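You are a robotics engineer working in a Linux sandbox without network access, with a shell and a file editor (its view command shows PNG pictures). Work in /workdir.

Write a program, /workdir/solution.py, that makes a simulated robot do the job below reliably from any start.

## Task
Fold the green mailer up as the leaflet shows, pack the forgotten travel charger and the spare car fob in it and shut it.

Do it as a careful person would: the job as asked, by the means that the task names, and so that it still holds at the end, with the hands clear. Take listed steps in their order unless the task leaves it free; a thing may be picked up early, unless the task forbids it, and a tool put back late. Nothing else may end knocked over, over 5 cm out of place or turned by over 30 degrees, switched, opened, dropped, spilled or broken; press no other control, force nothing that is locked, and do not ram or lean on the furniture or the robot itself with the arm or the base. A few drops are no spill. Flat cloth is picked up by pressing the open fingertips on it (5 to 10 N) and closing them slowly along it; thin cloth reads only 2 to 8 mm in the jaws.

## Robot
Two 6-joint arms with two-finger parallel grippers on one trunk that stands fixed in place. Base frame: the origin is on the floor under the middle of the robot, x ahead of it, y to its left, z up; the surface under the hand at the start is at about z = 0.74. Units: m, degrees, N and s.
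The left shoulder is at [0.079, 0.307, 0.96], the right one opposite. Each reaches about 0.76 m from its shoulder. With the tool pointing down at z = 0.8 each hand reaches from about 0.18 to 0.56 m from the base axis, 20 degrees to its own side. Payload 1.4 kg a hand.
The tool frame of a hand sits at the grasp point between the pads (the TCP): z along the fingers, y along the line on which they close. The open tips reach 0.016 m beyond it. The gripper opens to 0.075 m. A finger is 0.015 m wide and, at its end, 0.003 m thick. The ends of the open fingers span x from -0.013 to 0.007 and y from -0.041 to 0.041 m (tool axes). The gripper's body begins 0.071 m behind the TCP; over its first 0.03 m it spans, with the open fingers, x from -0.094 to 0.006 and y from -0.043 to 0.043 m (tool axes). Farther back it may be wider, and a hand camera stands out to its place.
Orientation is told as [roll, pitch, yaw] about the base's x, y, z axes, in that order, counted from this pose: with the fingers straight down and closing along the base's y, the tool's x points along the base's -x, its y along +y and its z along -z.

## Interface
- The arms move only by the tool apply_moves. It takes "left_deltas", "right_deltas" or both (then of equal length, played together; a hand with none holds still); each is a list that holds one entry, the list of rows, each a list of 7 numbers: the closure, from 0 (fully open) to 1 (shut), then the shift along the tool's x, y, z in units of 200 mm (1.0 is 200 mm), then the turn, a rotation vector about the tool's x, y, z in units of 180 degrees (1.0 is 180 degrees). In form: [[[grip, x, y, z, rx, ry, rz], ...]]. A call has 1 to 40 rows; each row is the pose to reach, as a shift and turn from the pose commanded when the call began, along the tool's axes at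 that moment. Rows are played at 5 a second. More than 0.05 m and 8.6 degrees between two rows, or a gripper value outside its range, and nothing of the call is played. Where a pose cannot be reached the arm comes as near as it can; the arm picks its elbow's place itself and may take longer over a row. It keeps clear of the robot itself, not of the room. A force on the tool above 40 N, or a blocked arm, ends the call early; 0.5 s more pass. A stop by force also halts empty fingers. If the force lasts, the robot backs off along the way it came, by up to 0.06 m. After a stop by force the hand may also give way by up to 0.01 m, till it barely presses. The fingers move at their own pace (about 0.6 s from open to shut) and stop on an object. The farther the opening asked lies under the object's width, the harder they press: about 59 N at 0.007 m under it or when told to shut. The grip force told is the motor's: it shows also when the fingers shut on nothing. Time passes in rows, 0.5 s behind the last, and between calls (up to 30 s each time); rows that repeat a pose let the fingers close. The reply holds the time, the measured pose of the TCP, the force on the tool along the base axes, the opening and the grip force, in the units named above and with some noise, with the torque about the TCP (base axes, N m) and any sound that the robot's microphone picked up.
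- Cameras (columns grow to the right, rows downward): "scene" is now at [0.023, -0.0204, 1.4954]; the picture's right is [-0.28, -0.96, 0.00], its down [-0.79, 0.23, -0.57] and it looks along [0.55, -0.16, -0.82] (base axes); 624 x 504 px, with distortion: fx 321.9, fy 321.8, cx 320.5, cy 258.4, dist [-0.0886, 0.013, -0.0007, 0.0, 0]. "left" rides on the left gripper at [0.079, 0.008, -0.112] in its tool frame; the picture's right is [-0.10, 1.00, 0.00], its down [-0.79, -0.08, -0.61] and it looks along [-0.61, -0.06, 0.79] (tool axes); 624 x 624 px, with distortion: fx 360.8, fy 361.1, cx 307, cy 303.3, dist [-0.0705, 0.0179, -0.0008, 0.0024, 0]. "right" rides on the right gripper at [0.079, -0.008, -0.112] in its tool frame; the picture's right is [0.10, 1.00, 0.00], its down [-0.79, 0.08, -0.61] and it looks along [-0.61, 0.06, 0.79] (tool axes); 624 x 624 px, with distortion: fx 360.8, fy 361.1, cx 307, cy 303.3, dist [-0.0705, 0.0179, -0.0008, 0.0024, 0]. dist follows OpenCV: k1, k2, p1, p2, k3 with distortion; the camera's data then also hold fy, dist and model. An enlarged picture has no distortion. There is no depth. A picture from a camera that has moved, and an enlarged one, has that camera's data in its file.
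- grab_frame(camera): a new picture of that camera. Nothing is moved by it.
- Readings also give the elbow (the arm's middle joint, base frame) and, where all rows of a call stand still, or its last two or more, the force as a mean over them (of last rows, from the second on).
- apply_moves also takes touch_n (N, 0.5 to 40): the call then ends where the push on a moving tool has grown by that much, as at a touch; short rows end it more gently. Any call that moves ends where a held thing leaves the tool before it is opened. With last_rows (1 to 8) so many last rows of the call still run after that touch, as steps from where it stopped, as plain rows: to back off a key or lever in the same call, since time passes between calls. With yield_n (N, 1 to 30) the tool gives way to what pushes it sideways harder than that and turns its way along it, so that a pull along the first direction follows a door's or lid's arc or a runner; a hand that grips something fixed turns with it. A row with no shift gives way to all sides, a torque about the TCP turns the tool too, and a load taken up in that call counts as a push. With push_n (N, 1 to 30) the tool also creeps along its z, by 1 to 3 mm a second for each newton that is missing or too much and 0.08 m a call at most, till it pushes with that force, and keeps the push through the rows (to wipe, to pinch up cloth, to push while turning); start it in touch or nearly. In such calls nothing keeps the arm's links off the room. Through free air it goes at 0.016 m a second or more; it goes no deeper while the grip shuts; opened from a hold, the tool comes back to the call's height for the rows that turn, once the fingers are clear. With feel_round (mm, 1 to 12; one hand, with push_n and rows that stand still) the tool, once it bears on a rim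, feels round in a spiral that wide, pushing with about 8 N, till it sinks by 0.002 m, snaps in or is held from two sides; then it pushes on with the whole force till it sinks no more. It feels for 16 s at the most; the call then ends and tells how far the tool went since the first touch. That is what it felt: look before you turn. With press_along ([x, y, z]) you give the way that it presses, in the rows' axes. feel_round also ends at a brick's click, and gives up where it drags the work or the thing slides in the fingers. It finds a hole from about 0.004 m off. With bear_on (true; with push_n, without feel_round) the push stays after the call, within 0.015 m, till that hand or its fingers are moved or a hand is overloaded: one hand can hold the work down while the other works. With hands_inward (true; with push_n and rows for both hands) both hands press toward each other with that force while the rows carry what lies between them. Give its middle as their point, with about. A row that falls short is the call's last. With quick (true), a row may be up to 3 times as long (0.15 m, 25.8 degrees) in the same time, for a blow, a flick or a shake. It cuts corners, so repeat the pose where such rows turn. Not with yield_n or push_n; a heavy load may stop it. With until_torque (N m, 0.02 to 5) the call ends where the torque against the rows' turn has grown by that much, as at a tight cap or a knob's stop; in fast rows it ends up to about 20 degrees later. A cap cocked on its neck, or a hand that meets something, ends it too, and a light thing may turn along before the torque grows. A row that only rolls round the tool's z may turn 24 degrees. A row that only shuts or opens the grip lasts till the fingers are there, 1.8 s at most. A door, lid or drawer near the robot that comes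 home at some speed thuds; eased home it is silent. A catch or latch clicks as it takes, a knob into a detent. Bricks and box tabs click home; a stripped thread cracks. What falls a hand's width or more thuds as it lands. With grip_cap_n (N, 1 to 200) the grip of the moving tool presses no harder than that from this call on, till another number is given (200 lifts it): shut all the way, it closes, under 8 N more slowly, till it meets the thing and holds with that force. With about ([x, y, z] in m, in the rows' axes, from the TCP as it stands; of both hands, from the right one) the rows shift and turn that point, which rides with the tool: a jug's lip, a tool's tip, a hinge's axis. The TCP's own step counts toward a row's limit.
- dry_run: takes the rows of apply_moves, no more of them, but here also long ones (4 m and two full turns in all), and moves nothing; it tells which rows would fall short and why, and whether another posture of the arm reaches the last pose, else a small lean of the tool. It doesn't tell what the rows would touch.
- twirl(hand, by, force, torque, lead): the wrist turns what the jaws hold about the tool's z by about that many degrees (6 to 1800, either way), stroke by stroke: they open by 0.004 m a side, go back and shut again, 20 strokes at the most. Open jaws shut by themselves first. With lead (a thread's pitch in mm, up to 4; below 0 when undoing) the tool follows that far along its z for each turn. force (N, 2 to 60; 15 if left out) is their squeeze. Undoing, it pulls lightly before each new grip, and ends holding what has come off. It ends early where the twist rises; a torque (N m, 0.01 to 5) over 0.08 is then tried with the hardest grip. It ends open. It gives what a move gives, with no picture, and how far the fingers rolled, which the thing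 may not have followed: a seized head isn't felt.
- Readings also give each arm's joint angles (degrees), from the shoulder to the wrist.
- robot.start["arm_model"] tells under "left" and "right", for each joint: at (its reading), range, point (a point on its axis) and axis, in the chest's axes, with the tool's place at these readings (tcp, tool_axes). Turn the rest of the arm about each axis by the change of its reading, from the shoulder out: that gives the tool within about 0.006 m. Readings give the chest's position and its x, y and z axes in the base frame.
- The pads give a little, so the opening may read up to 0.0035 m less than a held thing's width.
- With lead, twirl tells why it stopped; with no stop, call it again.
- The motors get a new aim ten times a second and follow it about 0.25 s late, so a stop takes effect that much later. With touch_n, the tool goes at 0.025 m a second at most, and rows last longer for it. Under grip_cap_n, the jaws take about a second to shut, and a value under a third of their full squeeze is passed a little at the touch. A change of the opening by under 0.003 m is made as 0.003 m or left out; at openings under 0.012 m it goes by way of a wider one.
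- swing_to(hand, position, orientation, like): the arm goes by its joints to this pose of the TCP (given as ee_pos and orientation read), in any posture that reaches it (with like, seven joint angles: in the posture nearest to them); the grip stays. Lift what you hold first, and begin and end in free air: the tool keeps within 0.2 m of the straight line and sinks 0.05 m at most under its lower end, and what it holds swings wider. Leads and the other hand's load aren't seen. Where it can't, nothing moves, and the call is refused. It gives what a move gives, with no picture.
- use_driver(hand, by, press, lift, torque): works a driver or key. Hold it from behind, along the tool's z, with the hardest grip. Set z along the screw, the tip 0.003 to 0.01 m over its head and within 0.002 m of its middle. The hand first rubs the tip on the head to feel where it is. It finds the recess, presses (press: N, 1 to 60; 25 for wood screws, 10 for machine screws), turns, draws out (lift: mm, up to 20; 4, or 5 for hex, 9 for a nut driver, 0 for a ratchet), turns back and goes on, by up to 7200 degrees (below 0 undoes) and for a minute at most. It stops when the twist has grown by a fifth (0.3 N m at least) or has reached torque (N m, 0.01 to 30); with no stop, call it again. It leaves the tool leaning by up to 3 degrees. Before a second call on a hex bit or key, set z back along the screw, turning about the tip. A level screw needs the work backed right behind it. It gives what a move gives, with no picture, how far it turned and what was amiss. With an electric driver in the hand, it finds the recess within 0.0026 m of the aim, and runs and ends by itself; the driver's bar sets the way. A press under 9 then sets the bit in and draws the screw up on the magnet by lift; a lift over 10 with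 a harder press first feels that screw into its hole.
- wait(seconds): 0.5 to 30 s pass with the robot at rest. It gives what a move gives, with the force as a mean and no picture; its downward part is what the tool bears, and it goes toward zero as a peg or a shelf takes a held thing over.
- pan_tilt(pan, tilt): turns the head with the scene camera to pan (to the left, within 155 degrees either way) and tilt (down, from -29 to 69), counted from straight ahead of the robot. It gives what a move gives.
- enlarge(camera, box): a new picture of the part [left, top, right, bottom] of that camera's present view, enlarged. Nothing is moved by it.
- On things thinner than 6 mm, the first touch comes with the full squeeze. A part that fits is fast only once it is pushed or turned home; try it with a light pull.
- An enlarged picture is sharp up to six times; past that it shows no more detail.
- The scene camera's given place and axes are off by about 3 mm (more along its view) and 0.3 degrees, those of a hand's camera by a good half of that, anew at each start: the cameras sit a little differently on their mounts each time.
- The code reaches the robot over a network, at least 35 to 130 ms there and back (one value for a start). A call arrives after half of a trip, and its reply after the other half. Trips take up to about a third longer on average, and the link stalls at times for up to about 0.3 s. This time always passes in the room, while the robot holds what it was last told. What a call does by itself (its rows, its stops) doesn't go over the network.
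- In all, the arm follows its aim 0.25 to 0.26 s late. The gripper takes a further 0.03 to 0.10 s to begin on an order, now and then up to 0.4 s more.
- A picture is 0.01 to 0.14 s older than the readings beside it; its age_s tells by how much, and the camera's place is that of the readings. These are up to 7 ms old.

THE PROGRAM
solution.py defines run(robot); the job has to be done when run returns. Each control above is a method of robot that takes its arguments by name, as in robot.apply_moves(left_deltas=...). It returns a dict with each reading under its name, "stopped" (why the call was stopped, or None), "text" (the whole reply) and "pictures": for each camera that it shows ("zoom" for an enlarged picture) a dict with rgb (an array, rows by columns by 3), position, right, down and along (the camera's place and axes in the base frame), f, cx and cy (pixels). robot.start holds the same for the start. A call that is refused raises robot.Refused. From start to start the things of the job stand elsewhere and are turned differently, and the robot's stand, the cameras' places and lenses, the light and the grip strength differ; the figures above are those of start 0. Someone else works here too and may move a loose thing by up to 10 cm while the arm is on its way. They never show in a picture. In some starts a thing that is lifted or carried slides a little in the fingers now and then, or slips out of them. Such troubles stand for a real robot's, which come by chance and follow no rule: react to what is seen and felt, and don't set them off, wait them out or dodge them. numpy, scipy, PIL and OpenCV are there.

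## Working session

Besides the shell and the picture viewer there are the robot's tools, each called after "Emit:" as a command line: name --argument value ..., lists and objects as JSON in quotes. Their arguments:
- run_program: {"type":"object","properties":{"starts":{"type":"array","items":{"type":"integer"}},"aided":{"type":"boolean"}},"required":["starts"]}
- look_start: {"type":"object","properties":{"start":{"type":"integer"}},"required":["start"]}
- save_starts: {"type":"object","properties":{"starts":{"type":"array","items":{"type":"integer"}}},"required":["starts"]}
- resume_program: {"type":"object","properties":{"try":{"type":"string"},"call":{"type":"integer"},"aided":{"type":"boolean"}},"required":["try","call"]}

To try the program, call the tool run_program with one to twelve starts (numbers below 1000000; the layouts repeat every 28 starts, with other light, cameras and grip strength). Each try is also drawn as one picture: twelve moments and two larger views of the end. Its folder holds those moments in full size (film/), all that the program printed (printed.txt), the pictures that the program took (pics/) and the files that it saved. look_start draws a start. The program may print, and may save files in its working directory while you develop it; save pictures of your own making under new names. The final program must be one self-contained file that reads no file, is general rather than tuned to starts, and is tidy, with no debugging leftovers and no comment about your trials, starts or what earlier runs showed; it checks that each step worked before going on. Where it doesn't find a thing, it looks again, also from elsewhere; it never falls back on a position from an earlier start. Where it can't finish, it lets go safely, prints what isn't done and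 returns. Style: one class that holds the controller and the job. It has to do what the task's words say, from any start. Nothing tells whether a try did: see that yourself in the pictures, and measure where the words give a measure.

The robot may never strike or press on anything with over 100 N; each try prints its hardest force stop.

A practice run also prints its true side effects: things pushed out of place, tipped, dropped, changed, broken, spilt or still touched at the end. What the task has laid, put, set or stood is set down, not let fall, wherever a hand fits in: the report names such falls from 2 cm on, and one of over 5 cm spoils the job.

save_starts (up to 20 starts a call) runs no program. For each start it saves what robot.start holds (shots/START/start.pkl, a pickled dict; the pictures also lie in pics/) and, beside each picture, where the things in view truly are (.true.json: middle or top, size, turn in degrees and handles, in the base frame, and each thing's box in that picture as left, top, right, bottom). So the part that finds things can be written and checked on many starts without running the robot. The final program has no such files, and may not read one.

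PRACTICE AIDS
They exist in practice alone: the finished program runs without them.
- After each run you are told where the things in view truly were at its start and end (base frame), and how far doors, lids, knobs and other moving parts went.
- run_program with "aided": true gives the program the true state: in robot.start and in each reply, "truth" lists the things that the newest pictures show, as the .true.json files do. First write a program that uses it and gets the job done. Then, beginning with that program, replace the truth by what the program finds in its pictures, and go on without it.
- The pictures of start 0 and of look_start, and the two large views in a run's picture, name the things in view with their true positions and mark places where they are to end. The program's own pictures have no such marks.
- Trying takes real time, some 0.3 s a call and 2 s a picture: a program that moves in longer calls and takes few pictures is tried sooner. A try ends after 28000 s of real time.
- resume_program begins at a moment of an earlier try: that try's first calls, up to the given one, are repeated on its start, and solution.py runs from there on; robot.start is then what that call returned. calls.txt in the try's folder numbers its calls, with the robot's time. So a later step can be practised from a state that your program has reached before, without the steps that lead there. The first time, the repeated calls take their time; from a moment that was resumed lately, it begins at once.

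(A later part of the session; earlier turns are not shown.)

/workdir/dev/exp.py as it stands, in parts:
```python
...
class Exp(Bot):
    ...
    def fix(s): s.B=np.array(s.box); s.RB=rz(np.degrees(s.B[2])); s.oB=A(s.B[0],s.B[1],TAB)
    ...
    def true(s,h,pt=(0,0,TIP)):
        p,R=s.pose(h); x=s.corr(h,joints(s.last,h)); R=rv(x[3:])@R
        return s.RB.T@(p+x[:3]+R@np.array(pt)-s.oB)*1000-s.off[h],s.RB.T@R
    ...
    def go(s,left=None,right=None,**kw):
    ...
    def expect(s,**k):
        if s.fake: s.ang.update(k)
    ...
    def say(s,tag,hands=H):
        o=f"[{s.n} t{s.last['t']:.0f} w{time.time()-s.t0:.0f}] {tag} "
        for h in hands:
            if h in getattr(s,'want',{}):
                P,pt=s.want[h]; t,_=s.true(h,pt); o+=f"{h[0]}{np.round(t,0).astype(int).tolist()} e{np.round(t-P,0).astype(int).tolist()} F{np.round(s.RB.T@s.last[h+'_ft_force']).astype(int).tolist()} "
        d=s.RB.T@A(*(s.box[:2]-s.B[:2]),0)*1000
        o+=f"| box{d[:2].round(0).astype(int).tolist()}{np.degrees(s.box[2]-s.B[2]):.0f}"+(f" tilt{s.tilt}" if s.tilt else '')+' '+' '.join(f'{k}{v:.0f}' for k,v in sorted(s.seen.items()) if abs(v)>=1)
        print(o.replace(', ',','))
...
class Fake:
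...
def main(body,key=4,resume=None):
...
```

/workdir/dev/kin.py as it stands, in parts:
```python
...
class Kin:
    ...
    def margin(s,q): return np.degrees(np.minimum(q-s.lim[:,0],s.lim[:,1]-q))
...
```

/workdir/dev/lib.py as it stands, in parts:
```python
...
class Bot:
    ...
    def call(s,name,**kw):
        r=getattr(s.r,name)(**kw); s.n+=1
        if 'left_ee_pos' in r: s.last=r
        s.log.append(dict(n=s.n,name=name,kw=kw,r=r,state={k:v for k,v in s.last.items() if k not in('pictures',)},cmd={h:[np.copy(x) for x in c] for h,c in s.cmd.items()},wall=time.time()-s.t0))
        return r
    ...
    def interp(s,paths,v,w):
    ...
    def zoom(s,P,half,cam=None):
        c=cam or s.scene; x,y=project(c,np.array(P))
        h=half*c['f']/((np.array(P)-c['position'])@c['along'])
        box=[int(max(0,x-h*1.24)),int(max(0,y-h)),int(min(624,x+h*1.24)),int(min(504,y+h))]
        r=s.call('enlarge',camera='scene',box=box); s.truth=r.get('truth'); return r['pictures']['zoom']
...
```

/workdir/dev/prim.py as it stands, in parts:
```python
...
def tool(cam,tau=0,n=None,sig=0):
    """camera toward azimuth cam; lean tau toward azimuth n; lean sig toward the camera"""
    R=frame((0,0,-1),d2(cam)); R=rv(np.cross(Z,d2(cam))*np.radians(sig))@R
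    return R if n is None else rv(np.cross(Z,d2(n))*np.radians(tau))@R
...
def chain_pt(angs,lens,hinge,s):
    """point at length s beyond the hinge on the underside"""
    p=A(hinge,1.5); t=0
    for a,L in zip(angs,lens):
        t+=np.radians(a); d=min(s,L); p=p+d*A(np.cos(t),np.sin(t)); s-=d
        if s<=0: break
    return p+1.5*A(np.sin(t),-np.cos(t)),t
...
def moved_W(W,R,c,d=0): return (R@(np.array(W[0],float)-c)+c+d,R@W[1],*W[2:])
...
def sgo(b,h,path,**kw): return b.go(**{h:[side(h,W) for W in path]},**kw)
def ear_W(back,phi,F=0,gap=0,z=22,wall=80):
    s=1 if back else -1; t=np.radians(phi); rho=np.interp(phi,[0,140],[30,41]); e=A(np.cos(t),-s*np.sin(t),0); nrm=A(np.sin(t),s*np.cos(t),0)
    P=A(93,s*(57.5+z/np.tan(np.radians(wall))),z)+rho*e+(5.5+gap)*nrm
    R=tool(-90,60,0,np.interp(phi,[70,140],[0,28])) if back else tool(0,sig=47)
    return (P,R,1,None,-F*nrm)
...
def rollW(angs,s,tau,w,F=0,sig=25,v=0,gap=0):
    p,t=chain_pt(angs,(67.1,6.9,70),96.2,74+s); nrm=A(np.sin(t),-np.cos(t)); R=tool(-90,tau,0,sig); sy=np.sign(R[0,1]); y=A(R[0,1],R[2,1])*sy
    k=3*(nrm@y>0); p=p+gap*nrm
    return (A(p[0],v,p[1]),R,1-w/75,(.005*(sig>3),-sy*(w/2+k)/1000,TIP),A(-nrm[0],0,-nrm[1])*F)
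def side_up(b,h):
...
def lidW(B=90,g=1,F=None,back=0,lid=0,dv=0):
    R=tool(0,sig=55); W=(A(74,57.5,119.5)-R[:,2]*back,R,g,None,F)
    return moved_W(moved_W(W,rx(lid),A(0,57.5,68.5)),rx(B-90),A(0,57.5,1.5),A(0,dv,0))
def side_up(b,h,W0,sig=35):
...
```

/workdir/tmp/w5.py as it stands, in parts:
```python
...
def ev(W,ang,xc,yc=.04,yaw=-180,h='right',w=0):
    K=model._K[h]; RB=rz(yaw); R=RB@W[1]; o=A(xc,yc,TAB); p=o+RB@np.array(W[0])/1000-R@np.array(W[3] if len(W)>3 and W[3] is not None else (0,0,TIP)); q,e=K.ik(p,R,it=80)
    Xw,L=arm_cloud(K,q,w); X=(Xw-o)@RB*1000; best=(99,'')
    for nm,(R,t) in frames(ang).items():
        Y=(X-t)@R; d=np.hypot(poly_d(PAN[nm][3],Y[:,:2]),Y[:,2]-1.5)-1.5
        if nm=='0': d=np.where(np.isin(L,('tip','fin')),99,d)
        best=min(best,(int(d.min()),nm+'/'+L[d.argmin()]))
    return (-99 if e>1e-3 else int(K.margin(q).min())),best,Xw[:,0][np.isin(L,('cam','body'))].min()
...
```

Emit:
resume_program --try "038_start26" --call 107 --aided true

```text
start 26: the program ran to its end; ended at 192 s after 9 calls; force stops 0; side effects: none; picture: runs/039_start26/film.png
truly, at the start (base frame, m): green mailer middle [0.391, 0.058, 0.741], turned -167.0 degrees; forgotten travel charger middle [0.384, 0.519, 0.75], turned 21.0 degrees; green mailer inside top [0.392, 0.054, 0.743], turned -167.0 degrees; spare car fob middle [0.504, -0.335, 0.748], turned 76.0 degrees; green mailer tuck flap middle [0.449, -0.202, 0.741], turned to -0.0 degrees (shut 90.0, open 0.0); green mailer right lid wing middle [0.323, -0.143, 0.741], turned to 0.0 degrees (shut 90.0, open 0.0); green mailer lid middle [0.43, -0.119, 0.741], turned to -0.0 degrees (shut 90.0, open 0.0)
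truly, at the end (base frame, m): green mailer middle [0.38, -0.022, 0.741], turned -95.0 degrees; forgotten travel charger middle [0.384, 0.519, 0.75], turned 21.0 degrees; green mailer inside top [0.384, -0.022, 0.743], turned -95.0 degrees; spare car fob middle [0.504, -0.335, 0.748], turned 76.0 degrees; green mailer right lid wing middle [0.443, -0.138, 0.864], turned to -0.6 degrees (shut 90.0, open 0.0); green mailer left lid wing middle [0.462, 0.081, 0.864], turned to -0.8 degrees (shut 90.0, open 0.0); green mailer left wall top middle [0.388, 0.071, 0.81], turned to 69.5 degrees (shut 90.0, open 0.0); green mailer left outer wall middle [0.388, 0.074, 0.775], turned to 89.8 degrees (shut 90.0, open 0.0); green mailer left front ear middle [0.352, 0.074, 0.776], turned to 89.5 degrees (shut 90.0, open 0.0); green mailer left inner wall middle [0.387, 0.067, 0.778], turned to 109.3 degrees (shut 90.0, open 0.0); green mailer right back ear middle [0.431, -0.145, 0.773], turned to -0.9 degrees (shut 90.0, open 0.0); green mailer right inner wall middle [0.362, -0.224, 0.742], turned to 0.3 degrees (shut 90.0, open 0.0); green mailer left back ear middle [0.424, 0.068, 0.777], turned to 89.5 degrees (shut 90.0, open 0.0); green mailer right wall top middle [0.365, -0.188, 0.742], turned to 0.5 degrees (shut 90.0, open 0.0); green mailer right outer wall middle [0.369, -0.151, 0.742], turned to 0.0 degrees (shut 90.0, open 0.0); green mailer right front ear middle [0.309, -0.135, 0.773], turned to -0.7 degrees (shut 90.0, open 0.0)
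truly, parts that move: green mailer tuck flap turns from 90 (shut) to 0 (open) degrees: -0 at the start, -0 to 4.9 on the way, 4.8 at the end; green mailer right lid wing turns from 90 (shut) to 0 (open) degrees: 0 at the start, -0.6 to 0 on the way, -0.6 at the end; green mailer lid turns from 90 (shut) to 0 (open) degrees: -0 at the start, -0 to 1.7 on the way, 0.7 at the end; green mailer left inner wall turns from 90 (shut) to 0 (open) degrees: 64.5 at the start, 64.5 to 110.1 on the way, 109.3 at the end; green mailer left outer wall turns from 90 (shut) to 0 (open) degrees: 88.7 at the start, 88.7 to 90.3 on the way, 89.8 at the end; green mailer left back ear turns from 90 (shut) to 0 (open) degrees: 89.3 at the start, 89.3 to 90.5 on the way, 89.5 at the end; green mailer left wall top turns from 90 (shut) to 0 (open) degrees: 89 at the start, 68.9 to 89.2 on the way, 69.5 at the end; green mailer left front ear turns from 90 (shut) to 0 (open) degrees: 89.3 at the start, 89.3 to 90 on the way, 89.5 at the end
[109 t185 w6] over l[-79,1,75] e[-1,1,1] F[0,1,1] | box[10,2]-4 B82 F84 LBE90 LFE90 LI110 LO90 LT69
[110 t186 w8] press3 l[-78,0,73] e[0,0,7] F[-1,0,5] | box[10,2]-4 B82 F84 LBE90 LFE90 LI110 LO90 LT69
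[111 t187 w11] press7 l[-79,0,72] e[-1,0,6] F[-1,-1,8] | box[10,2]-4 B82 F84 LBE90 LFE90 LI110 LO90 LT69
[112 t188 w13] press12 l[-79,0,70] e[-1,0,4] F[-1,-1,14] | box[10,2]-4 B82 F84 LBE90 LFE90 LI110 LO90 LT69
[113 t189 w17] press20 l[-80,-1,69] e[-2,-1,3] F[-2,0,22] | box[10,2]-4 B83 F84 LBE90 LFE90 LI109 LO90 LT70
[115 t192 w23] off l[-200,-2,148] e[0,-2,-2] F[0,-1,-2] | box[8,0]-4 LBE90 LFE90 LI109 LO90 LT70
```

```bash
cd /workdir; cat > solution.py <<'EOF'
import sys; sys.path.insert(0,'/workdir/dev')
from prim import *
def body(b):
    h='left'; zoom=lambda: b.zoom(b.oB+A(0,.07,.05),.12)
    P,R=b.true(h); print(P)
    for cap,N in ((10,8),(10,16),(10,26),(16,34)):
        b.go(left=[(P-A(0,0,4),R,1,None,(0,0,-N))],grip_cap_n=cap,v=.1); b.say('push%d'%N,[h]); print(b.last[h+'_grip_width'],b.last[h+'_grip_force'])
        if b.true(h)[0][2]<6: break
    b.go(left=[(P,R,.5)]*2+[(P+70*Z,R,.5),((-200,-20,150),R,.5)]); b.say('off',[h]); zoom()
run=main(body,26,('038',103))
if __name__=='__main__':
    os.chdir('/tmp'); run(Fake(26))
EOF
AUDIT=1 python3 solution.py | grep -E "IK|reach|Error|File"
```

```text
(no output)
```

Emit:
resume_program --try "038_start26" --call 103 --aided true

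```text
start 26: the program ran to its end; ended at 181 s after 4 calls; force stops 0; side effects: lp box lid is still touched; lp box right dust is still touched; lp box left side is still touched; lp box left inner is still touched; lp box flap is still touched; picture: runs/040_start26/film.png
truly, at the start (base frame, m): green mailer middle [0.391, 0.058, 0.741], turned -167.0 degrees; forgotten travel charger middle [0.384, 0.519, 0.75], turned 21.0 degrees; green mailer inside top [0.392, 0.054, 0.743], turned -167.0 degrees; spare car fob middle [0.504, -0.335, 0.748], turned 76.0 degrees; green mailer tuck flap middle [0.449, -0.202, 0.741], turned to -0.0 degrees (shut 90.0, open 0.0); green mailer right lid wing middle [0.323, -0.143, 0.741], turned to 0.0 degrees (shut 90.0, open 0.0); green mailer lid middle [0.43, -0.119, 0.741], turned to -0.0 degrees (shut 90.0, open 0.0)
truly, at the end (base frame, m): green mailer middle [0.379, -0.015, 0.741], turned -91.0 degrees; forgotten travel charger middle [0.384, 0.519, 0.75], turned 21.0 degrees; green mailer inside top [0.383, -0.015, 0.743], turned -91.0 degrees; spare car fob middle [0.504, -0.335, 0.748], turned 76.0 degrees; green mailer left outer wall middle [0.381, 0.082, 0.775], turned to 89.7 degrees (shut 90.0, open 0.0); green mailer left inner wall middle [0.381, 0.075, 0.776], turned to 97.8 degrees (shut 90.0, open 0.0); green mailer right lid wing middle [0.443, -0.126, 0.864], turned to -0.3 degrees (shut 90.0, open 0.0); green mailer left back ear middle [0.415, 0.078, 0.775], turned to 89.5 degrees (shut 90.0, open 0.0); green mailer left front ear middle [0.348, 0.079, 0.775], turned to 89.5 degrees (shut 90.0, open 0.0); green mailer left wall top middle [0.381, 0.079, 0.809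], turned to 82.6 degrees (shut 90.0, open 0.0); green mailer lid middle [0.445, -0.016, 0.864], turned to -1.5 degrees (shut 90.0, open 0.0); green mailer right back ear middle [0.436, -0.135, 0.774], turned to -0.9 degrees (shut 90.0, open 0.0); green mailer back wall middle [0.438, -0.016, 0.775], turned to 86.4 degrees (shut 90.0, open 0.0); green mailer front wall middle [0.32, -0.013, 0.775], turned to 87.7 degrees (shut 90.0, open 0.0); green mailer left lid wing middle [0.448, 0.093, 0.864], turned to 0.2 degrees (shut 90.0, open 0.0); green mailer tuck flap middle [0.45, -0.016, 0.95], turned to 4.8 degrees (shut 90.0, open 0.0)
truly, parts that move: green mailer tuck flap turns from 90 (shut) to 0 (open) degrees: -0 at the start, -0 to 4.9 on the way, 4.8 at the end; green mailer right lid wing turns from 90 (shut) to 0 (open) degrees: 0 at the start, -0.3 to 0 on the way, -0.3 at the end; green mailer lid turns from 90 (shut) to 0 (open) degrees: -0 at the start, -1.5 to 1.7 on the way, -1.5 at the end; green mailer left inner wall turns from 90 (shut) to 0 (open) degrees: 64.5 at the start, 64.5 to 110.1 on the way, 97.8 at the end; green mailer left outer wall turns from 90 (shut) to 0 (open) degrees: 88.7 at the start, 88.7 to 90.3 on the way, 89.7 at the end; green mailer left back ear turns from 90 (shut) to 0 (open) degrees: 89.3 at the start, 89.3 to 90 on the way, 89.5 at the end; green mailer left wall top turns from 90 (shut) to 0 (open) degrees: 89 at the start, 70 to 89.2 on the way, 82.6 at the end; green mailer left front ear turns from 90 (shut) to 0 (open) degrees: 89.3 at the start, 89.3 to 90 on the way, 89.5 at the end
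[-89.9746   8.5086  25.1545]
[105 t178 w7] push8 l[-91,7,24] e[-1,-1,2] F[-1,-4,11] | box[4,-9]-1 B84 F84 L1 LBE90 LFE90 LI110 LO90 LT70 T5
0.009 14.5
  !! heard: click, click
[106 t180 w16] push16 l[-91,5,20] e[-1,-4,-1] F[0,-1,18] | box[4,-9]-1 B86 F87 LBE90 LFE90 LI99 LO90 LT81 T5
0.0093 11.3
  !! left hand out of reach, approached as far as the arm can: row 3 (row 3: the arm would meet the robot's body; short by 0.017 m and 3.0 degrees)
None
[107 t181 w22] FAIL l[-93,0,11] e[-3,-9,-10] F[1,1,19] | box[4,-9]0 B86 F88 L-2 LBE90 LFE90 LI98 LO90 LT83 T5
```

```bash
cd /workdir
cat >> dev/prim.py <<'EOF'
def ears(b,h,hold=5,top=(137,145)):
    S=h[0].upper()
    for back in (1,0):
        E=lambda *a,**k: ear_W(back,*a,wall=87,**k); nm=S+'FB'[back]+'E'
        W=E(0,gap=14); up=lambda W,d:(W[0]+d,*W[1:3])
        sgo(b,h,[up(W,A(70,0,30)),up(W,A(25,0,8)),W] if back else [up(W,A(10,0,70)),W],v=.2); b.say('at',[h])
        sgo(b,h,[E(a,a/80) for a in (0,30,60,90)],v=.1); b.say('90',[h]); b.expect(**{nm:135})
        sgo(b,h,[E(a,a/75) for a in (115,top[back])],v=.08); b.say('140',[h])
        b.call('wait',seconds=hold); b.say('held',[h]); b.expect(**{nm:80})
        sgo(b,h,[E(a) for a in (115,90,65)]+[up(E(65),A(60,0,40 if back else 15))]+([((190,-60,90),tool(0,sig=47),1)] if back else [((230,-20,60),tool(-90,55,0),1)]),v=.15); b.say('back',[h])
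def roll_in(b,h,G):
    G([((90,46,44),52,12,75,1.1),((90,57,55),52,8,75,1.3),((90,68,66),52,4,55,1.5),((90,80,78),52,0,32,1.5)],v=.06); b.say('248',[h])
    b.smooth=0; W=rollW((90,90,90),52,0,9,sig=35); sgo(b,h,[(W[0],W[1],1,W[3])]*2,grip_cap_n=200); b.say('squeeze',[h]); print(b.last[h+'_grip_width'])
    P,R=b.true(h); b.go(**{h:[(P,R,1,None,(0,0,-6)),(P-A(0,0,5),R,1,None,(0,0,-17))]},grip_cap_n=10,v=.06); b.say('seat',[h]); print(b.last[h+'_grip_width'])
    P,R=b.true(h); return P,R
EOF
cat > solution.py <<'EOF'
import sys; sys.path.insert(0,'/workdir/dev')
from prim import *
def body(b):
    b.fix(); h='right'; zoom=lambda: b.zoom(b.oB+A(0,0,.05),.14)
    P,R=b.true('left'); W0=(P,R,1,None,(0,0,-3))
    b.go(left=[W0],grip_cap_n=200)
    b.go(right=[lidW(86,0)]*2+[lidW(86,0,back=100),((230,80,120),tool(-90,60,0),1)],v=.15); b.say('released'); b.fix()
    ears(b,h); zoom(); b.fix(); P,R=b.true('left'); W0=(P,R,1,None,(0,0,-3))
    G=side_up(b,h,W0,35); P,R=roll_in(b,h,G)
    W=(P,R,.5); W2=(W0[0],W0[1],.5); b.go(right=[W]*2+[(P+70*Z,R,.5),((200,-20,150),R,.5)],left=[W2]*2+[(W2[0]+70*Z,W2[1],.5),((-200,-20,150),W2[1],.5)],grip_cap_n=200); b.say('off'); zoom()
run=main(body,26,('040',106))
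if __name__=='__main__':
    os.chdir('/tmp'); run(Fake(26))
EOF
AUDIT=1 python3 solution.py | grep -E "IK|reach|Error|File|near"
```

```text
  near[108/8] l:F/body:-0@3 l:F/fin:-1@3 l:LFE/body:-0@0 l:LFE/fin:-1@6 l:LO/body:0@2 l:LO/fin:-1@0 l:LT/body:-0@0 l:LT/fin:-1@7 l:LI/body:-0@0 l:LI/fin:-1@7 l:LBE/fin:-1@6 l:0/tip:4@5 l:LO/tip:-1@6 l:LFE/tip:1@6 l:LBE/tip:-1@7 l:LI/tip:0@7
  near[109/32] r:RW/body:1@0
  near[111/8] r:RBE/tip:-1@2 r:RBE/fin:-1@4
  near[112/4] r:RBE/tip:-1@3 r:RW/body:1@3 r:RFE/stick:8@3 r:RBE/fin:1@3
  near[114/32] r:RBE/fin:-1@0 r:RW/body:5@0 r:RBE/tip:-1@2
  near[115/11] r:RFE/fin:6@10
  near[116/8] r:RFE/tip:-1@2 r:RFE/fin:-1@1
  near[117/4] r:RFE/tip:-1@3 r:RFE/fin:-1@3
  near[119/31] r:RFE/fin:-1@3 r:RFE/tip:-1@3
  near[121/4] l:LFE/tip:1@1 l:LFE/fin:-1@3 l:LBE/tip:-1@0 l:LBE/fin:-1@1 l:LO/tip:-1@1 l:LO/fin:-1@3 l:LT/fin:-1@3 l:LI/tip:2@0 l:LI/fin:-1@1 l:0/tip:4@3 l:LT/body:8@3 l:LI/body:8@3
  near[122/6] r:RI/tip:-1@5 r:RI/fin:4@5
  near[123/1] l:0/tip:4@0 l:LFE/tip:3@0 l:LFE/fin:-1@0 l:LBE/tip:3@0 l:LBE/fin:-1@0 l:LO/tip:0@0 l:LO/fin:-1@0 l:LT/body:8@0 l:LT/fin:-0@0 l:LI/body:8@0 l:LI/tip:7@0 l:LI/fin:-1@0
  near[125/7] r:RI/fin:-1@6 r:RO/tip:8@6 r:RT/tip:8@6 r:RI/tip:8@6
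  near[126/8] r:RI/fin:2@0 r:RO/tip:-0@3 r:RO/fin:2@3 r:RT/fin:4@3 r:RT/tip:6@3 r:RFE/tip:0@7 r:RFE/fin:-1@7 r:RBE/tip:-1@7 r:RBE/fin:0@7
  near[127/2] r:RFE/tip:4@0 r:RFE/fin:-1@0 r:RBE/tip:4@0 r:RBE/fin:1@0 r:RO/tip:7@0 r:RI/body:7@0
  near[128/2] r:RFE/tip:4@1 r:RFE/fin:-1@1 r:RBE/tip:4@1 r:RBE/fin:1@1 r:RO/tip:4@1 r:RI/body:5@1 r:0/tip:8@1 r:RO/fin:7@1
  near[129/27] l:0/tip:2@0 l:LT/body:8@0 l:LT/fin:6@12 l:LI/body:8@0 l:LI/tip:6@13 l:LI/fin:6@12 r:0/tip:-1@2 r:F/body:-1@9 r:F/fin:-1@9 r:RO/tip:-1@16 r:RO/fin:-1@7 r:RT/fin:-1@0 r:RI/body:-1@11 r:RI/fin:-1@0 r:0/fin:-1@3 r:RFE/body:-0@7 r:RFE/fin:-1@11 r:RFE/tip:4@3 r:RT/body:3@7 r:RO/body:2@7 r:RI/wrist:7@7 l:LT/tip:6@13 r:RT/tip:-1@17 r:RI/tip:-1@22
```

Emit:
resume_program --try "040_start26" --call 106 --aided true

```text
start 26: the program ran to its end; ended at 228 s after 23 calls; force stops 1, the hardest at 40 N; side effects: lp box is still touched; lp box right inner is still touched; picture: runs/041_start26/film.png
truly, at the start (base frame, m): green mailer middle [0.391, 0.058, 0.741], turned -167.0 degrees; forgotten travel charger middle [0.384, 0.519, 0.75], turned 21.0 degrees; green mailer inside top [0.392, 0.054, 0.743], turned -167.0 degrees; spare car fob middle [0.504, -0.335, 0.748], turned 76.0 degrees; green mailer tuck flap middle [0.449, -0.202, 0.741], turned to -0.0 degrees (shut 90.0, open 0.0); green mailer right lid wing middle [0.323, -0.143, 0.741], turned to 0.0 degrees (shut 90.0, open 0.0); green mailer lid middle [0.43, -0.119, 0.741], turned to -0.0 degrees (shut 90.0, open 0.0)
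truly, at the end (base frame, m): green mailer middle [0.38, -0.011, 0.741], turned -91.0 degrees; green mailer inside top [0.384, -0.011, 0.743], turned -91.0 degrees; spare car fob middle [0.504, -0.335, 0.748], turned 76.0 degrees; green mailer left outer wall middle [0.382, 0.085, 0.775], turned to 89.6 degrees (shut 90.0, open 0.0); green mailer left inner wall middle [0.382, 0.078, 0.777], turned to 98.6 degrees (shut 90.0, open 0.0); green mailer right outer wall middle [0.378, -0.108, 0.775], turned to 89.6 degrees (shut 90.0, open 0.0); green mailer right front ear middle [0.345, -0.104, 0.774], turned to 89.5 degrees (shut 90.0, open 0.0); green mailer right inner wall middle [0.378, -0.101, 0.777], turned to 98.0 degrees (shut 90.0, open 0.0); green mailer left back ear middle [0.415, 0.081, 0.774], turned to 89.5 degrees (shut 90.0, open 0.0); green mailer left front ear middle [0.35, 0.083, 0.774], turned to 89.5 degrees (shut 90.0, open 0.0); green mailer left wall top middle [0.382, 0.082, 0.809], turned to 80.7 degrees (shut 90.0, open 0.0); green mailer right back ear middle [0.41, -0.105, 0.774], turned to 89.5 degrees (shut 90.0, open 0.0); green mailer right wall top middle [0.378, -0.104, 0.809], turned to 81.4 degrees (shut 90.0, open 0.0); green mailer back wall middle [0.438, -0.013, 0.775], turned to 89.0 degrees (shut 90.0, open 0.0); green mailer left lid wing middle [0.441, 0.097, 0.865], turned to 0.2 degrees (shut 90.0, open 0.0); green mailer front wall middle [0.322, -0.01, 0.775], turned to 89.0 degrees (shut 90.0, open 0.0)
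truly, parts that move: green mailer tuck flap turns from 90 (shut) to 0 (open) degrees: -0 at the start, -0 to 4.9 on the way, 4.8 at the end; green mailer right lid wing turns from 90 (shut) to 0 (open) degrees: 0 at the start, -1.3 to 0 on the way, -1.2 at the end; green mailer lid turns from 90 (shut) to 0 (open) degrees: -0 at the start, -1.1 to 1.7 on the way, 0.2 at the end; green mailer left inner wall turns from 90 (shut) to 0 (open) degrees: 64.5 at the start, 64.5 to 110.1 on the way, 98.6 at the end; green mailer left outer wall turns from 90 (shut) to 0 (open) degrees: 88.7 at the start, 88.7 to 90.3 on the way, 89.6 at the end; green mailer left back ear turns from 90 (shut) to 0 (open) degrees: 89.3 at the start, 89.3 to 90 on the way, 89.5 at the end; green mailer left wall top turns from 90 (shut) to 0 (open) degrees: 89 at the start, 70 to 89.2 on the way, 80.7 at the end; green mailer left front ear turns from 90 (shut) to 0 (open) degrees: 89.3 at the start, 89.3 to 90 on the way, 89.5 at the end
 RW-1
[110 t187 w26] at r[123,78,23] e[0,0,1] F[1,-1,1] | box[0,0]0 B87 LBE90 LFE90 LI99 LO90 LT81 RW-1
[111 t188 w32] 90 r[99,22,20] e[0,0,-2] F[2,1,0] | box[-1,-2]0 B87 LBE90 LFE90 LI99 LO90 LT82 RBE86 RW-1
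[112 t190 w37] 140 r[63,35,25] e[0,5,3] F[1,-1,0] | box[-1,-1]0 B87 LBE90 LFE90 LI99 LO90 LT82 RBE147 RW-1
[113 t195 w56] held r[63,35,25] e[0,5,3] F[1,-1,0] | box[-1,-1]0 B87 LBE90 LFE90 LI99 LO90 LT82 RBE147 RW-1
[114 t200 w71] back r[190,-60,89] e[0,0,-1] F[0,-1,0] | box[-1,-1]0 B87 F88 LBE90 LFE90 LI99 LO90 LT82
[115 t201 w77] at r[122,-76,24] e[-1,3,2] F[0,-1,1] | box[-1,-1]0 B87 F88 LBE90 LFE90 LI99 LO90 LT82
[116 t203 w83] 90 r[101,-29,21] e[2,-7,-1] F[1,-2,0] | box[-1,0]0 B87 LBE90 LFE90 LI99 LO90 LT81 RBE86 RFE80
[117 t204 w88] 140 r[66,-32,22] e[-1,-5,0] F[1,0,0] | box[-1,0]0 B87 F89 LBE90 LFE90 LI99 LO90 LT81 RBE86 RFE145
[118 t210 w105] held r[66,-32,22] e[-1,-5,0] F[1,0,0] | box[-1,0]0 B87 F89 LBE90 LFE90 LI99 LO90 LT81 RBE86 RFE145
[119 t214 w118] back r[230,-20,60] e[0,0,0] F[1,2,0] | box[-1,0]0 B87 F89 LBE90 LFE90 LI99 LO90 LT81
[121 t215 w125] tilt l[-95,16,23] e[1,1,1] F[0,1,3] r[254,0,42] e[-1,0,2] F[-1,-2,1] | box[0,-1]0 tilt3 B87 F89 LBE90 LFE90 LI99 LO90 LT81
[122 t217 w131] under r[221,0,4] e[3,0,-2] F[-1,-2,1] | box[-1,0]0 tilt3 B87 F89 LBE90 LFE90 LI99 LO90 LT81 RI1 RO2 RT1
[123 t218 w134] down l[-94,15,23] e[0,0,1] F[0,1,3] r[221,0,4] e[3,0,-2] F[1,0,0] | box[-1,0]0 B87 F89 LBE90 LFE90 LI99 LO90 LT81 RI3 RO6 RT3
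[124 t220 w142] up55 r[141,1,112] e[1,1,-1] F[2,4,-2] | box[-1,0]0 B87 LBE90 LFE90 LI99 LO90 LT82 RBE86 RFE87 RI6 RO62 RT7 RW-1
[125 t222 w148] up88 l[-95,15,23] e[-1,0,0] F[1,0,4] r[51,0,92] e[5,0,-1] F[2,0,3] | box[-1,0]0 B87 LBE90 LFE90 LI99 LO90 LT81 RBE90 RFE90 RI13 RO90 RT57 RW-1
[126 t224 w157] 248 r[67,4,26] e[-1,4,4] F[-3,1,2] | box[0,-1]0 B88 F89 LBE90 LFE90 LI99 LO90 LT81 RBE90 RFE90 RI59 RO90 RT99
[127 t225 w161] squeeze r[82,6,27] e[-6,6,10] F[-2,0,4] | box[-3,2]1 B86 LBE90 LFE90 LI99 LO90 LT81 RBE90 RFE90 RI109 RO90 RT71
0.0086
  !! heard: click, click
[128 t227 w172] seat r[87,7,24] e[1,-4,-1] F[-1,-1,17] | box[-3,2]1 B88 LBE90 LFE90 LI99 LO90 LT81 RBE90 RFE90 RI99 RO90 RT81
0.0093
stopped in row 2 (right hand): the force on the tool passed its limit at 40 N (the readings are from after the stop); the commanded pose is now the measured one
[129 t228 w176] FAIL l[-98,15,21] e[102,35,-129] F[1,1,1] r[97,-5,11] e[-103,15,-139] F[1,0,2] | box[-3,1]1 B89 LBE90 LFE90 LI99 LO90 LT81 RBE90 RFE90 RI98 RO90 RT81
```

```bash
cd /workdir
cat > tmp/w7.py <<'EOF'
import sys,json; sys.path.insert(0,'/workdir/dev')
from prim import *; import model
for k in range(28):
    T={t['name']:t for t in json.load(open(f'shots/{k}/pics/000_scene.true.json'))['things']}
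    for c in('left','right'):
        for t in json.load(open(f'shots/{k}/pics/000_{c}.true.json'))['things']: T.setdefault(t['name'],t)
    m=T.get('green mailer'); o=f"{k:2d} box {m['centre'][:2]} {m['yaw']:5.0f} " if m else f'{k} no box '
    for nm,h in(('forgotten travel charger','left'),('spare car fob','right')):
        t=T.get(nm)
        if not t: o+=' | none'; continue
        K=model._K[h]; p=A(*t['centre'][:2],.757); res=[]
        for sig in(0,30,45):
            best=-99
            for az in(t['yaw'],t['yaw']+180):
                q,e=K.ik(p,tool(az,sig=sig),it=80)
                if e<1e-3: best=max(best,int(K.margin(q).min()))
            res.append(best)
        o+=f" | {t['centre'][:2]} {t['yaw']:5.0f} d{np.hypot(p[0]-.079,abs(p[1])-.307):.2f} {res}"
    print(o)
print(T['forgotten travel charger'],T['spare car fob'])
EOF
python3 tmp/w7.py; python3 - <<'EOF'
import cv2,json,numpy as np
ims=[]
for k in range(28):
  for c in('left','right'):
    for t in json.load(open(f'/workdir/shots/{k}/pics/000_{c}.true.json'))['things']:
        if t['name'][:4] in('forg','spar'):
            b=t.get('box'); 
            if b and min(b[:2])>5 and max(b[2:])<618 and b[2]-b[0]>50:
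                i=cv2.imread(f'/workdir/shots/{k}/pics/000_{c}.png'); cx,cy=(b[0]+b[2])//2,(b[1]+b[3])//2
                ims.append(cv2.resize(cv2.getRectSubPix(i,(110,110),(cx,cy)),(220,220),interpolation=cv2.INTER_CUBIC))
print(len(ims)); ims=ims[:14]
while len(ims)%7: ims.append(0*ims[0])
cv2.imwrite('/workdir/tmp/a.png',np.vstack([np.hstack(ims[i:i+7]) for i in range(0,len(ims),7)]))
EOF
```

```text
 0 box [0.416, -0.114]  -106  | [0.556, 0.12]   128 d0.51 [-27, 62, 62] | none
 1 box [0.464, -0.056]  -115  | [0.629, 0.214]    74 d0.56 [-99, -99, -99] | [0.567, -0.364]   -41 d0.49 [-25, 65, 60]
 2 box [0.442, -0.286]     2  | [0.364, 0.239]  -120 d0.29 [47, 38, 31] | [0.404, -0.559]   173 d0.41 [36, 56, 43]
 3 box [0.445, -0.028]  -143  | [0.351, 0.211]   -21 d0.29 [53, 20, 6] | [0.343, -0.315]  -114 d0.26 [41, 30, 30]
 4 box [0.38, -0.023]   -94  | [0.517, 0.191]   -83 d0.45 [32, 45, 41] | [0.415, -0.405]  -149 d0.35 [49, 44, 35]
 5 box [0.43, -0.08]  -148  | [0.49, 0.214]  -128 d0.42 [38, 52, 45] | [0.42, -0.434]  -151 d0.36 [47, 49, 40]
 6 box [0.35, -0.047]   -65  | [0.349, 0.271]   -80 d0.27 [41, 34, 25] | [0.49, -0.38]    46 d0.42 [38, 59, 47]
 7 box [0.368, -0.037]   -80  | [0.396, 0.297]    69 d0.32 [55, 42, 35] | [0.586, -0.313]   134 d0.51 [-13, 58, 54]
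 8 box [0.495, 0.031]  -128  | [0.497, 0.375]    22 d0.42 [32, 57, 41] | [0.503, -0.245]    43 d0.43 [33, 63, 49]
 9 box [0.447, 0.078]  -161  | [0.361, 0.289]   -93 d0.28 [37, 19, 6] | [0.422, -0.286]  -141 d0.34 [49, 39, 28]
10 box [0.489, 0.017]    27  | [0.493, 0.335]     0 d0.41 [34, 54, 38] | [0.575, -0.195]   -44 d0.51 [-2, 50, 48]
11 box [0.439, -0.16]    -8  | [0.406, 0.252]   158 d0.33 [50, 32, 18] | [0.465, -0.537]  -128 d0.45 [35, 30, 23]
12 box [0.409, -0.007]  -144  | [0.509, 0.227]  -105 d0.44 [38, 28, 20] | [0.37, -0.562]    93 d0.39 [43, 54, 44]
13 box [0.448, 0.016]   -12  | [0.268, 0.414]   -12 d0.22 [33, 10, 2] | [0.528, -0.344]   -66 d0.45 [31, 55, 46]
14 box [0.467, -0.071]  -103  | [0.533, 0.368]   134 d0.46 [27, 61, 48] | [0.59, -0.334]  -120 d0.51 [6, 42, 45]
15 box [0.517, -0.187]    80  | [0.419, 0.148]  -178 d0.38 [44, 44, 30] | [0.56, -0.54]    75 d0.53 [-99, -99, -99]
16 box [0.386, -0.129]   -84  | [0.536, 0.246]    26 d0.46 [23, 71, 57] | [0.486, -0.43]   -79 d0.43 [37, 53, 45]
17 box [0.456, -0.157]  -103  | [0.638, 0.025]    28 d0.63 [-99, -99, -99] | [0.55, -0.478]    73 d0.50 [21, 19, 9]
18 box [0.409, 0.051]   -76  | [0.367, 0.365]   -59 d0.29 [48, 38, 32] | [0.568, -0.32]    73 d0.49 [21, 37, 35]
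19 box [0.415, 0.056]   -68  | [0.576, 0.324]  -160 d0.50 [-43, 66, 63] | [0.543, -0.279]  -150 d0.46 [20, 71, 56]
20 box [0.491, -0.108]  -115  | [0.435, 0.179]   -70 d0.38 [46, 53, 44] | [0.652, -0.384]   -28 d0.58 [-99, 39, 57]
21 box [0.38, -0.139]  -124  | [0.421, 0.26]   148 d0.35 [49, 37, 24] | [0.568, -0.428]    42 d0.50 [-1, 50, 48]
22 box [0.488, -0.028]  -128  | [0.447, 0.319]   -61 d0.37 [48, 50, 44] | [0.514, -0.342]   -69 d0.44 [35, 51, 45]
23 box [0.44, -0.071]  -104  | [0.546, 0.236]   -45 d0.47 [18, 68, 58] | [0.506, -0.339]  -145 d0.43 [33, 64, 52]
24 box [0.464, -0.147]   -64  | [0.503, 0.228]    48 d0.43 [35, 59, 47] | [0.68, -0.392]   -72 d0.61 [-99, -99, -99]
25 box [0.382, -0.028]  -100  | [0.438, 0.339]  -173 d0.36 [45, 39, 24] | [0.584, -0.323]   -15 d0.51 [-48, 65, 65]
26 box [0.391, 0.058]  -167  | [0.384, 0.519]    21 d0.37 [43, 43, 28] | [0.504, -0.335]    76 d0.43 [40, 32, 25]
27 box [0.369, -0.017]   -59  | [0.37, 0.347]   166 d0.29 [55, 24, 12] | [0.57, -0.353]  -112 d0.49 [18, 37, 37]
{'name': 'forgotten travel charger', 'centre': [0.37, 0.347, 0.75], 'size': [0.05, 0.042, 0.02], 'yaw': 166.0, 'tilt': 0, 'foot_top_z': [0.74, 0.76], 'box': [170, 277, 193, 299]} {'name': 'spare car fob', 'centre': [0.57, -0.353, 0.748], 'size': [0.074, 0.036, 0.017], 'yaw': -112.0, 'tilt': 0, 'foot_top_z': [0.74, 0.757], 'box': [424, 211, 451, 227]}
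24
```

View /workdir/tmp/a.png

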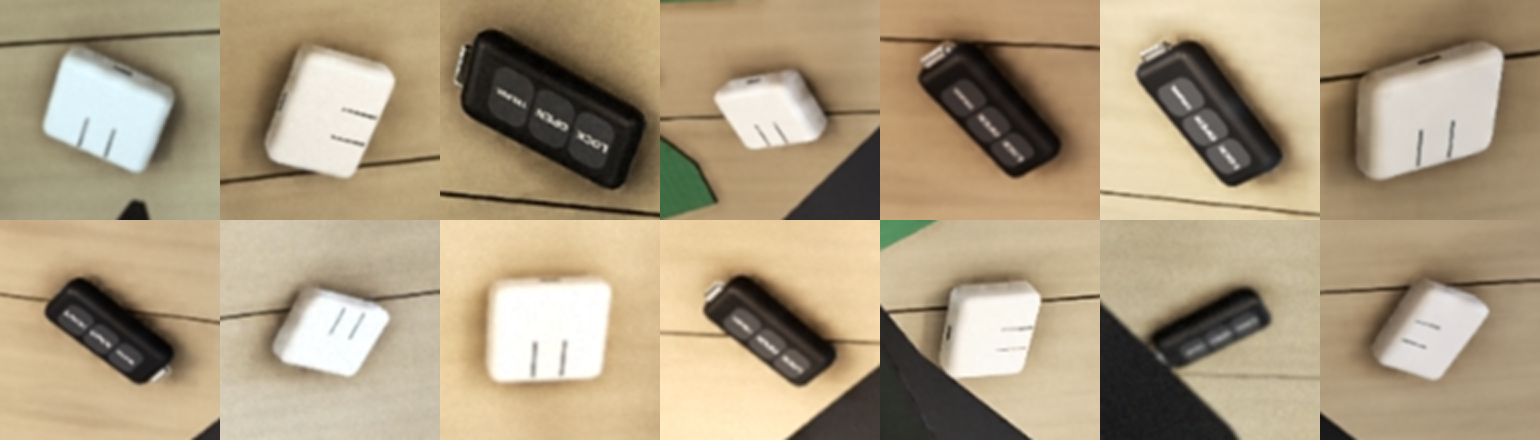

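```bash
cd /workdir; cat >> dev/prim.py <<'EOF'
HB=A(0,57.5,68.6); HT=A(0,57.5,180.3)
def cornerW(g=1,F=None,back=0):
    R=tool(0,sig=45); return (A(58,57.5,164)-R[:,2]*back,R,g,None,F)
def tuckW(T,g=1,F=None,back=0,lid=0,sig=65):
    R=tool(0,sig=sig); return moved_W(moved_W((A(55,57.5,202)-R[:,2]*back,R,g,None,F),rx(T),HT),rx(lid),HB)
def wing_W(phi,F=0,gap=0):
    t=np.radians(phi); rho=np.interp(phi,[0,140],[36,44]); e=A(np.cos(t),-np.sin(t),0); nrm=A(np.sin(t),np.cos(t),0)
    return (A(84.8,57.5,134)+rho*e+(5.5+gap)*nrm,tool(-90,60,0,np.interp(phi,[70,150],[0,32])),1,None,-F*nrm)
def lid_pt(L,T,d,gap=0):
    p,t=chain_pt((90,L,T),(67.1,111.7,70),57.5,178.8+d); n=A(0,np.sin(t),-np.cos(t)); return A(0,*p)+gap*n,n
EOF
cat > tmp/w8.py <<'EOF'
import sys; sys.path.insert(0,'/workdir/dev'); sys.path.insert(0,'/workdir/tmp')
from w5 import *
box=dict(B=90,F=90,RO=90,LO=90,RT=90,LT=90,RI=90,LI=90,RFE=90,LFE=90,RBE=90,LBE=90,T=5)
def e2(W,ang,xc,w=0,h='right'):
    m,c,x=ev(W,ang,xc,0,-90,h,w); return f'{m}|{c[0]}{c[1]}|{x:.2f}'
for xc in (.36,.39,.43):
    print(xc,'corner',[e2(cornerW(back=bk),dict(box,RW=90),xc,w) for bk,w in((90,60),(40,60),(0,60),(0,9))])
    for sig in(50,65):
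        for lid in(0,-15): print('  tuck',sig,lid,[e2(tuckW(T,lid=lid,sig=sig),dict(box,RW=90,LW=90,T=T,L=lid),xc,9) for T in(0,30,60,80,100)])
    print('  wing',[e2(wing_W(p,gap=3),dict(box,RW=p),xc) for p in(0,40,90,130,155)])
EOF
python3 tmp/w8.py
```

```text
0.36 corner ['26|46T/tip|0.37', '39|23RW/tip|0.37', '47|12RW/fin|0.37', '47|-1T/fin|0.37']
  tuck 50 0 ['42|3T/fin|0.37', '39|3T/fin|0.30', '13|3T/fin|0.25', '0|3T/fin|0.24', '-38|-1RW/fin|0.24']
  tuck 50 -15 ['19|3T/fin|0.42', '47|3T/fin|0.36', '30|3T/fin|0.30', '15|3T/tip|0.28', '-6|-1RW/fin|0.27']
  tuck 65 0 ['27|3T/fin|0.37', '33|3T/fin|0.30', '13|3T/tip|0.26', '-1|3T/fin|0.26', '-32|0RW/fin|0.26']
  tuck 65 -15 ['22|3T/fin|0.42', '30|3T/tip|0.36', '28|3T/tip|0.31', '17|3T/tip|0.29', '-5|0RW/fin|0.29']
  wing ['28|0RW/fin|0.33', '28|1RW/tip|0.31', '31|4RW/tip|0.26', '25|4RW/tip|0.23', '21|3RW/tip|0.24']
0.39 corner ['23|46T/tip|0.40', '35|23RW/tip|0.40', '44|12RW/fin|0.40', '44|-1T/fin|0.40']
  tuck 50 0 ['41|3T/fin|0.40', '45|3T/fin|0.33', '19|3T/fin|0.28', '4|3T/tip|0.27', '-31|-1RW/fin|0.27']
  tuck 50 -15 ['10|3T/fin|0.45', '46|3T/fin|0.39', '36|3T/fin|0.33', '21|3T/tip|0.31', '-2|-1RW/fin|0.30']
  tuck 65 0 ['26|3T/tip|0.40', '34|3T/fin|0.33', '20|3T/tip|0.29', '3|3T/fin|0.29', '-25|0RW/fin|0.29']
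  tuck 65 -15 ['22|3T/fin|0.45', '29|3T/tip|0.39', '35|3T/tip|0.34', '24|3T/tip|0.32', '0|0RW/fin|0.32']
  wing ['28|0RW/fin|0.36', '28|1RW/tip|0.34', '31|4RW/tip|0.29', '32|4RW/tip|0.26', '28|3RW/tip|0.27']
0.43 corner ['16|46T/tip|0.44', '29|23RW/tip|0.44', '37|12RW/fin|0.44', '37|-1T/fin|0.44']
  tuck 50 0 ['34|3T/fin|0.44', '51|3T/fin|0.37', '27|3T/fin|0.32', '10|3T/tip|0.31', '-23|-1RW/fin|0.31']
  tuck 50 -15 ['-99|0T/fin|0.47', '45|3T/fin|0.43', '45|3T/fin|0.37', '30|3T/tip|0.35', '4|-1RW/fin|0.34']
  tuck 65 0 ['25|3T/fin|0.44', '33|3T/fin|0.37', '29|3T/tip|0.33', '9|3T/fin|0.33', '-17|0RW/fin|0.33']
  tuck 65 -15 ['18|3T/fin|0.49', '28|3T/fin|0.43', '35|3T/tip|0.38', '33|3T/tip|0.36', '6|0RW/fin|0.36']
  wing ['28|0RW/fin|0.40', '28|1RW/tip|0.38', '31|4RW/tip|0.33', '42|4RW/tip|0.30', '38|3RW/tip|0.31']
```

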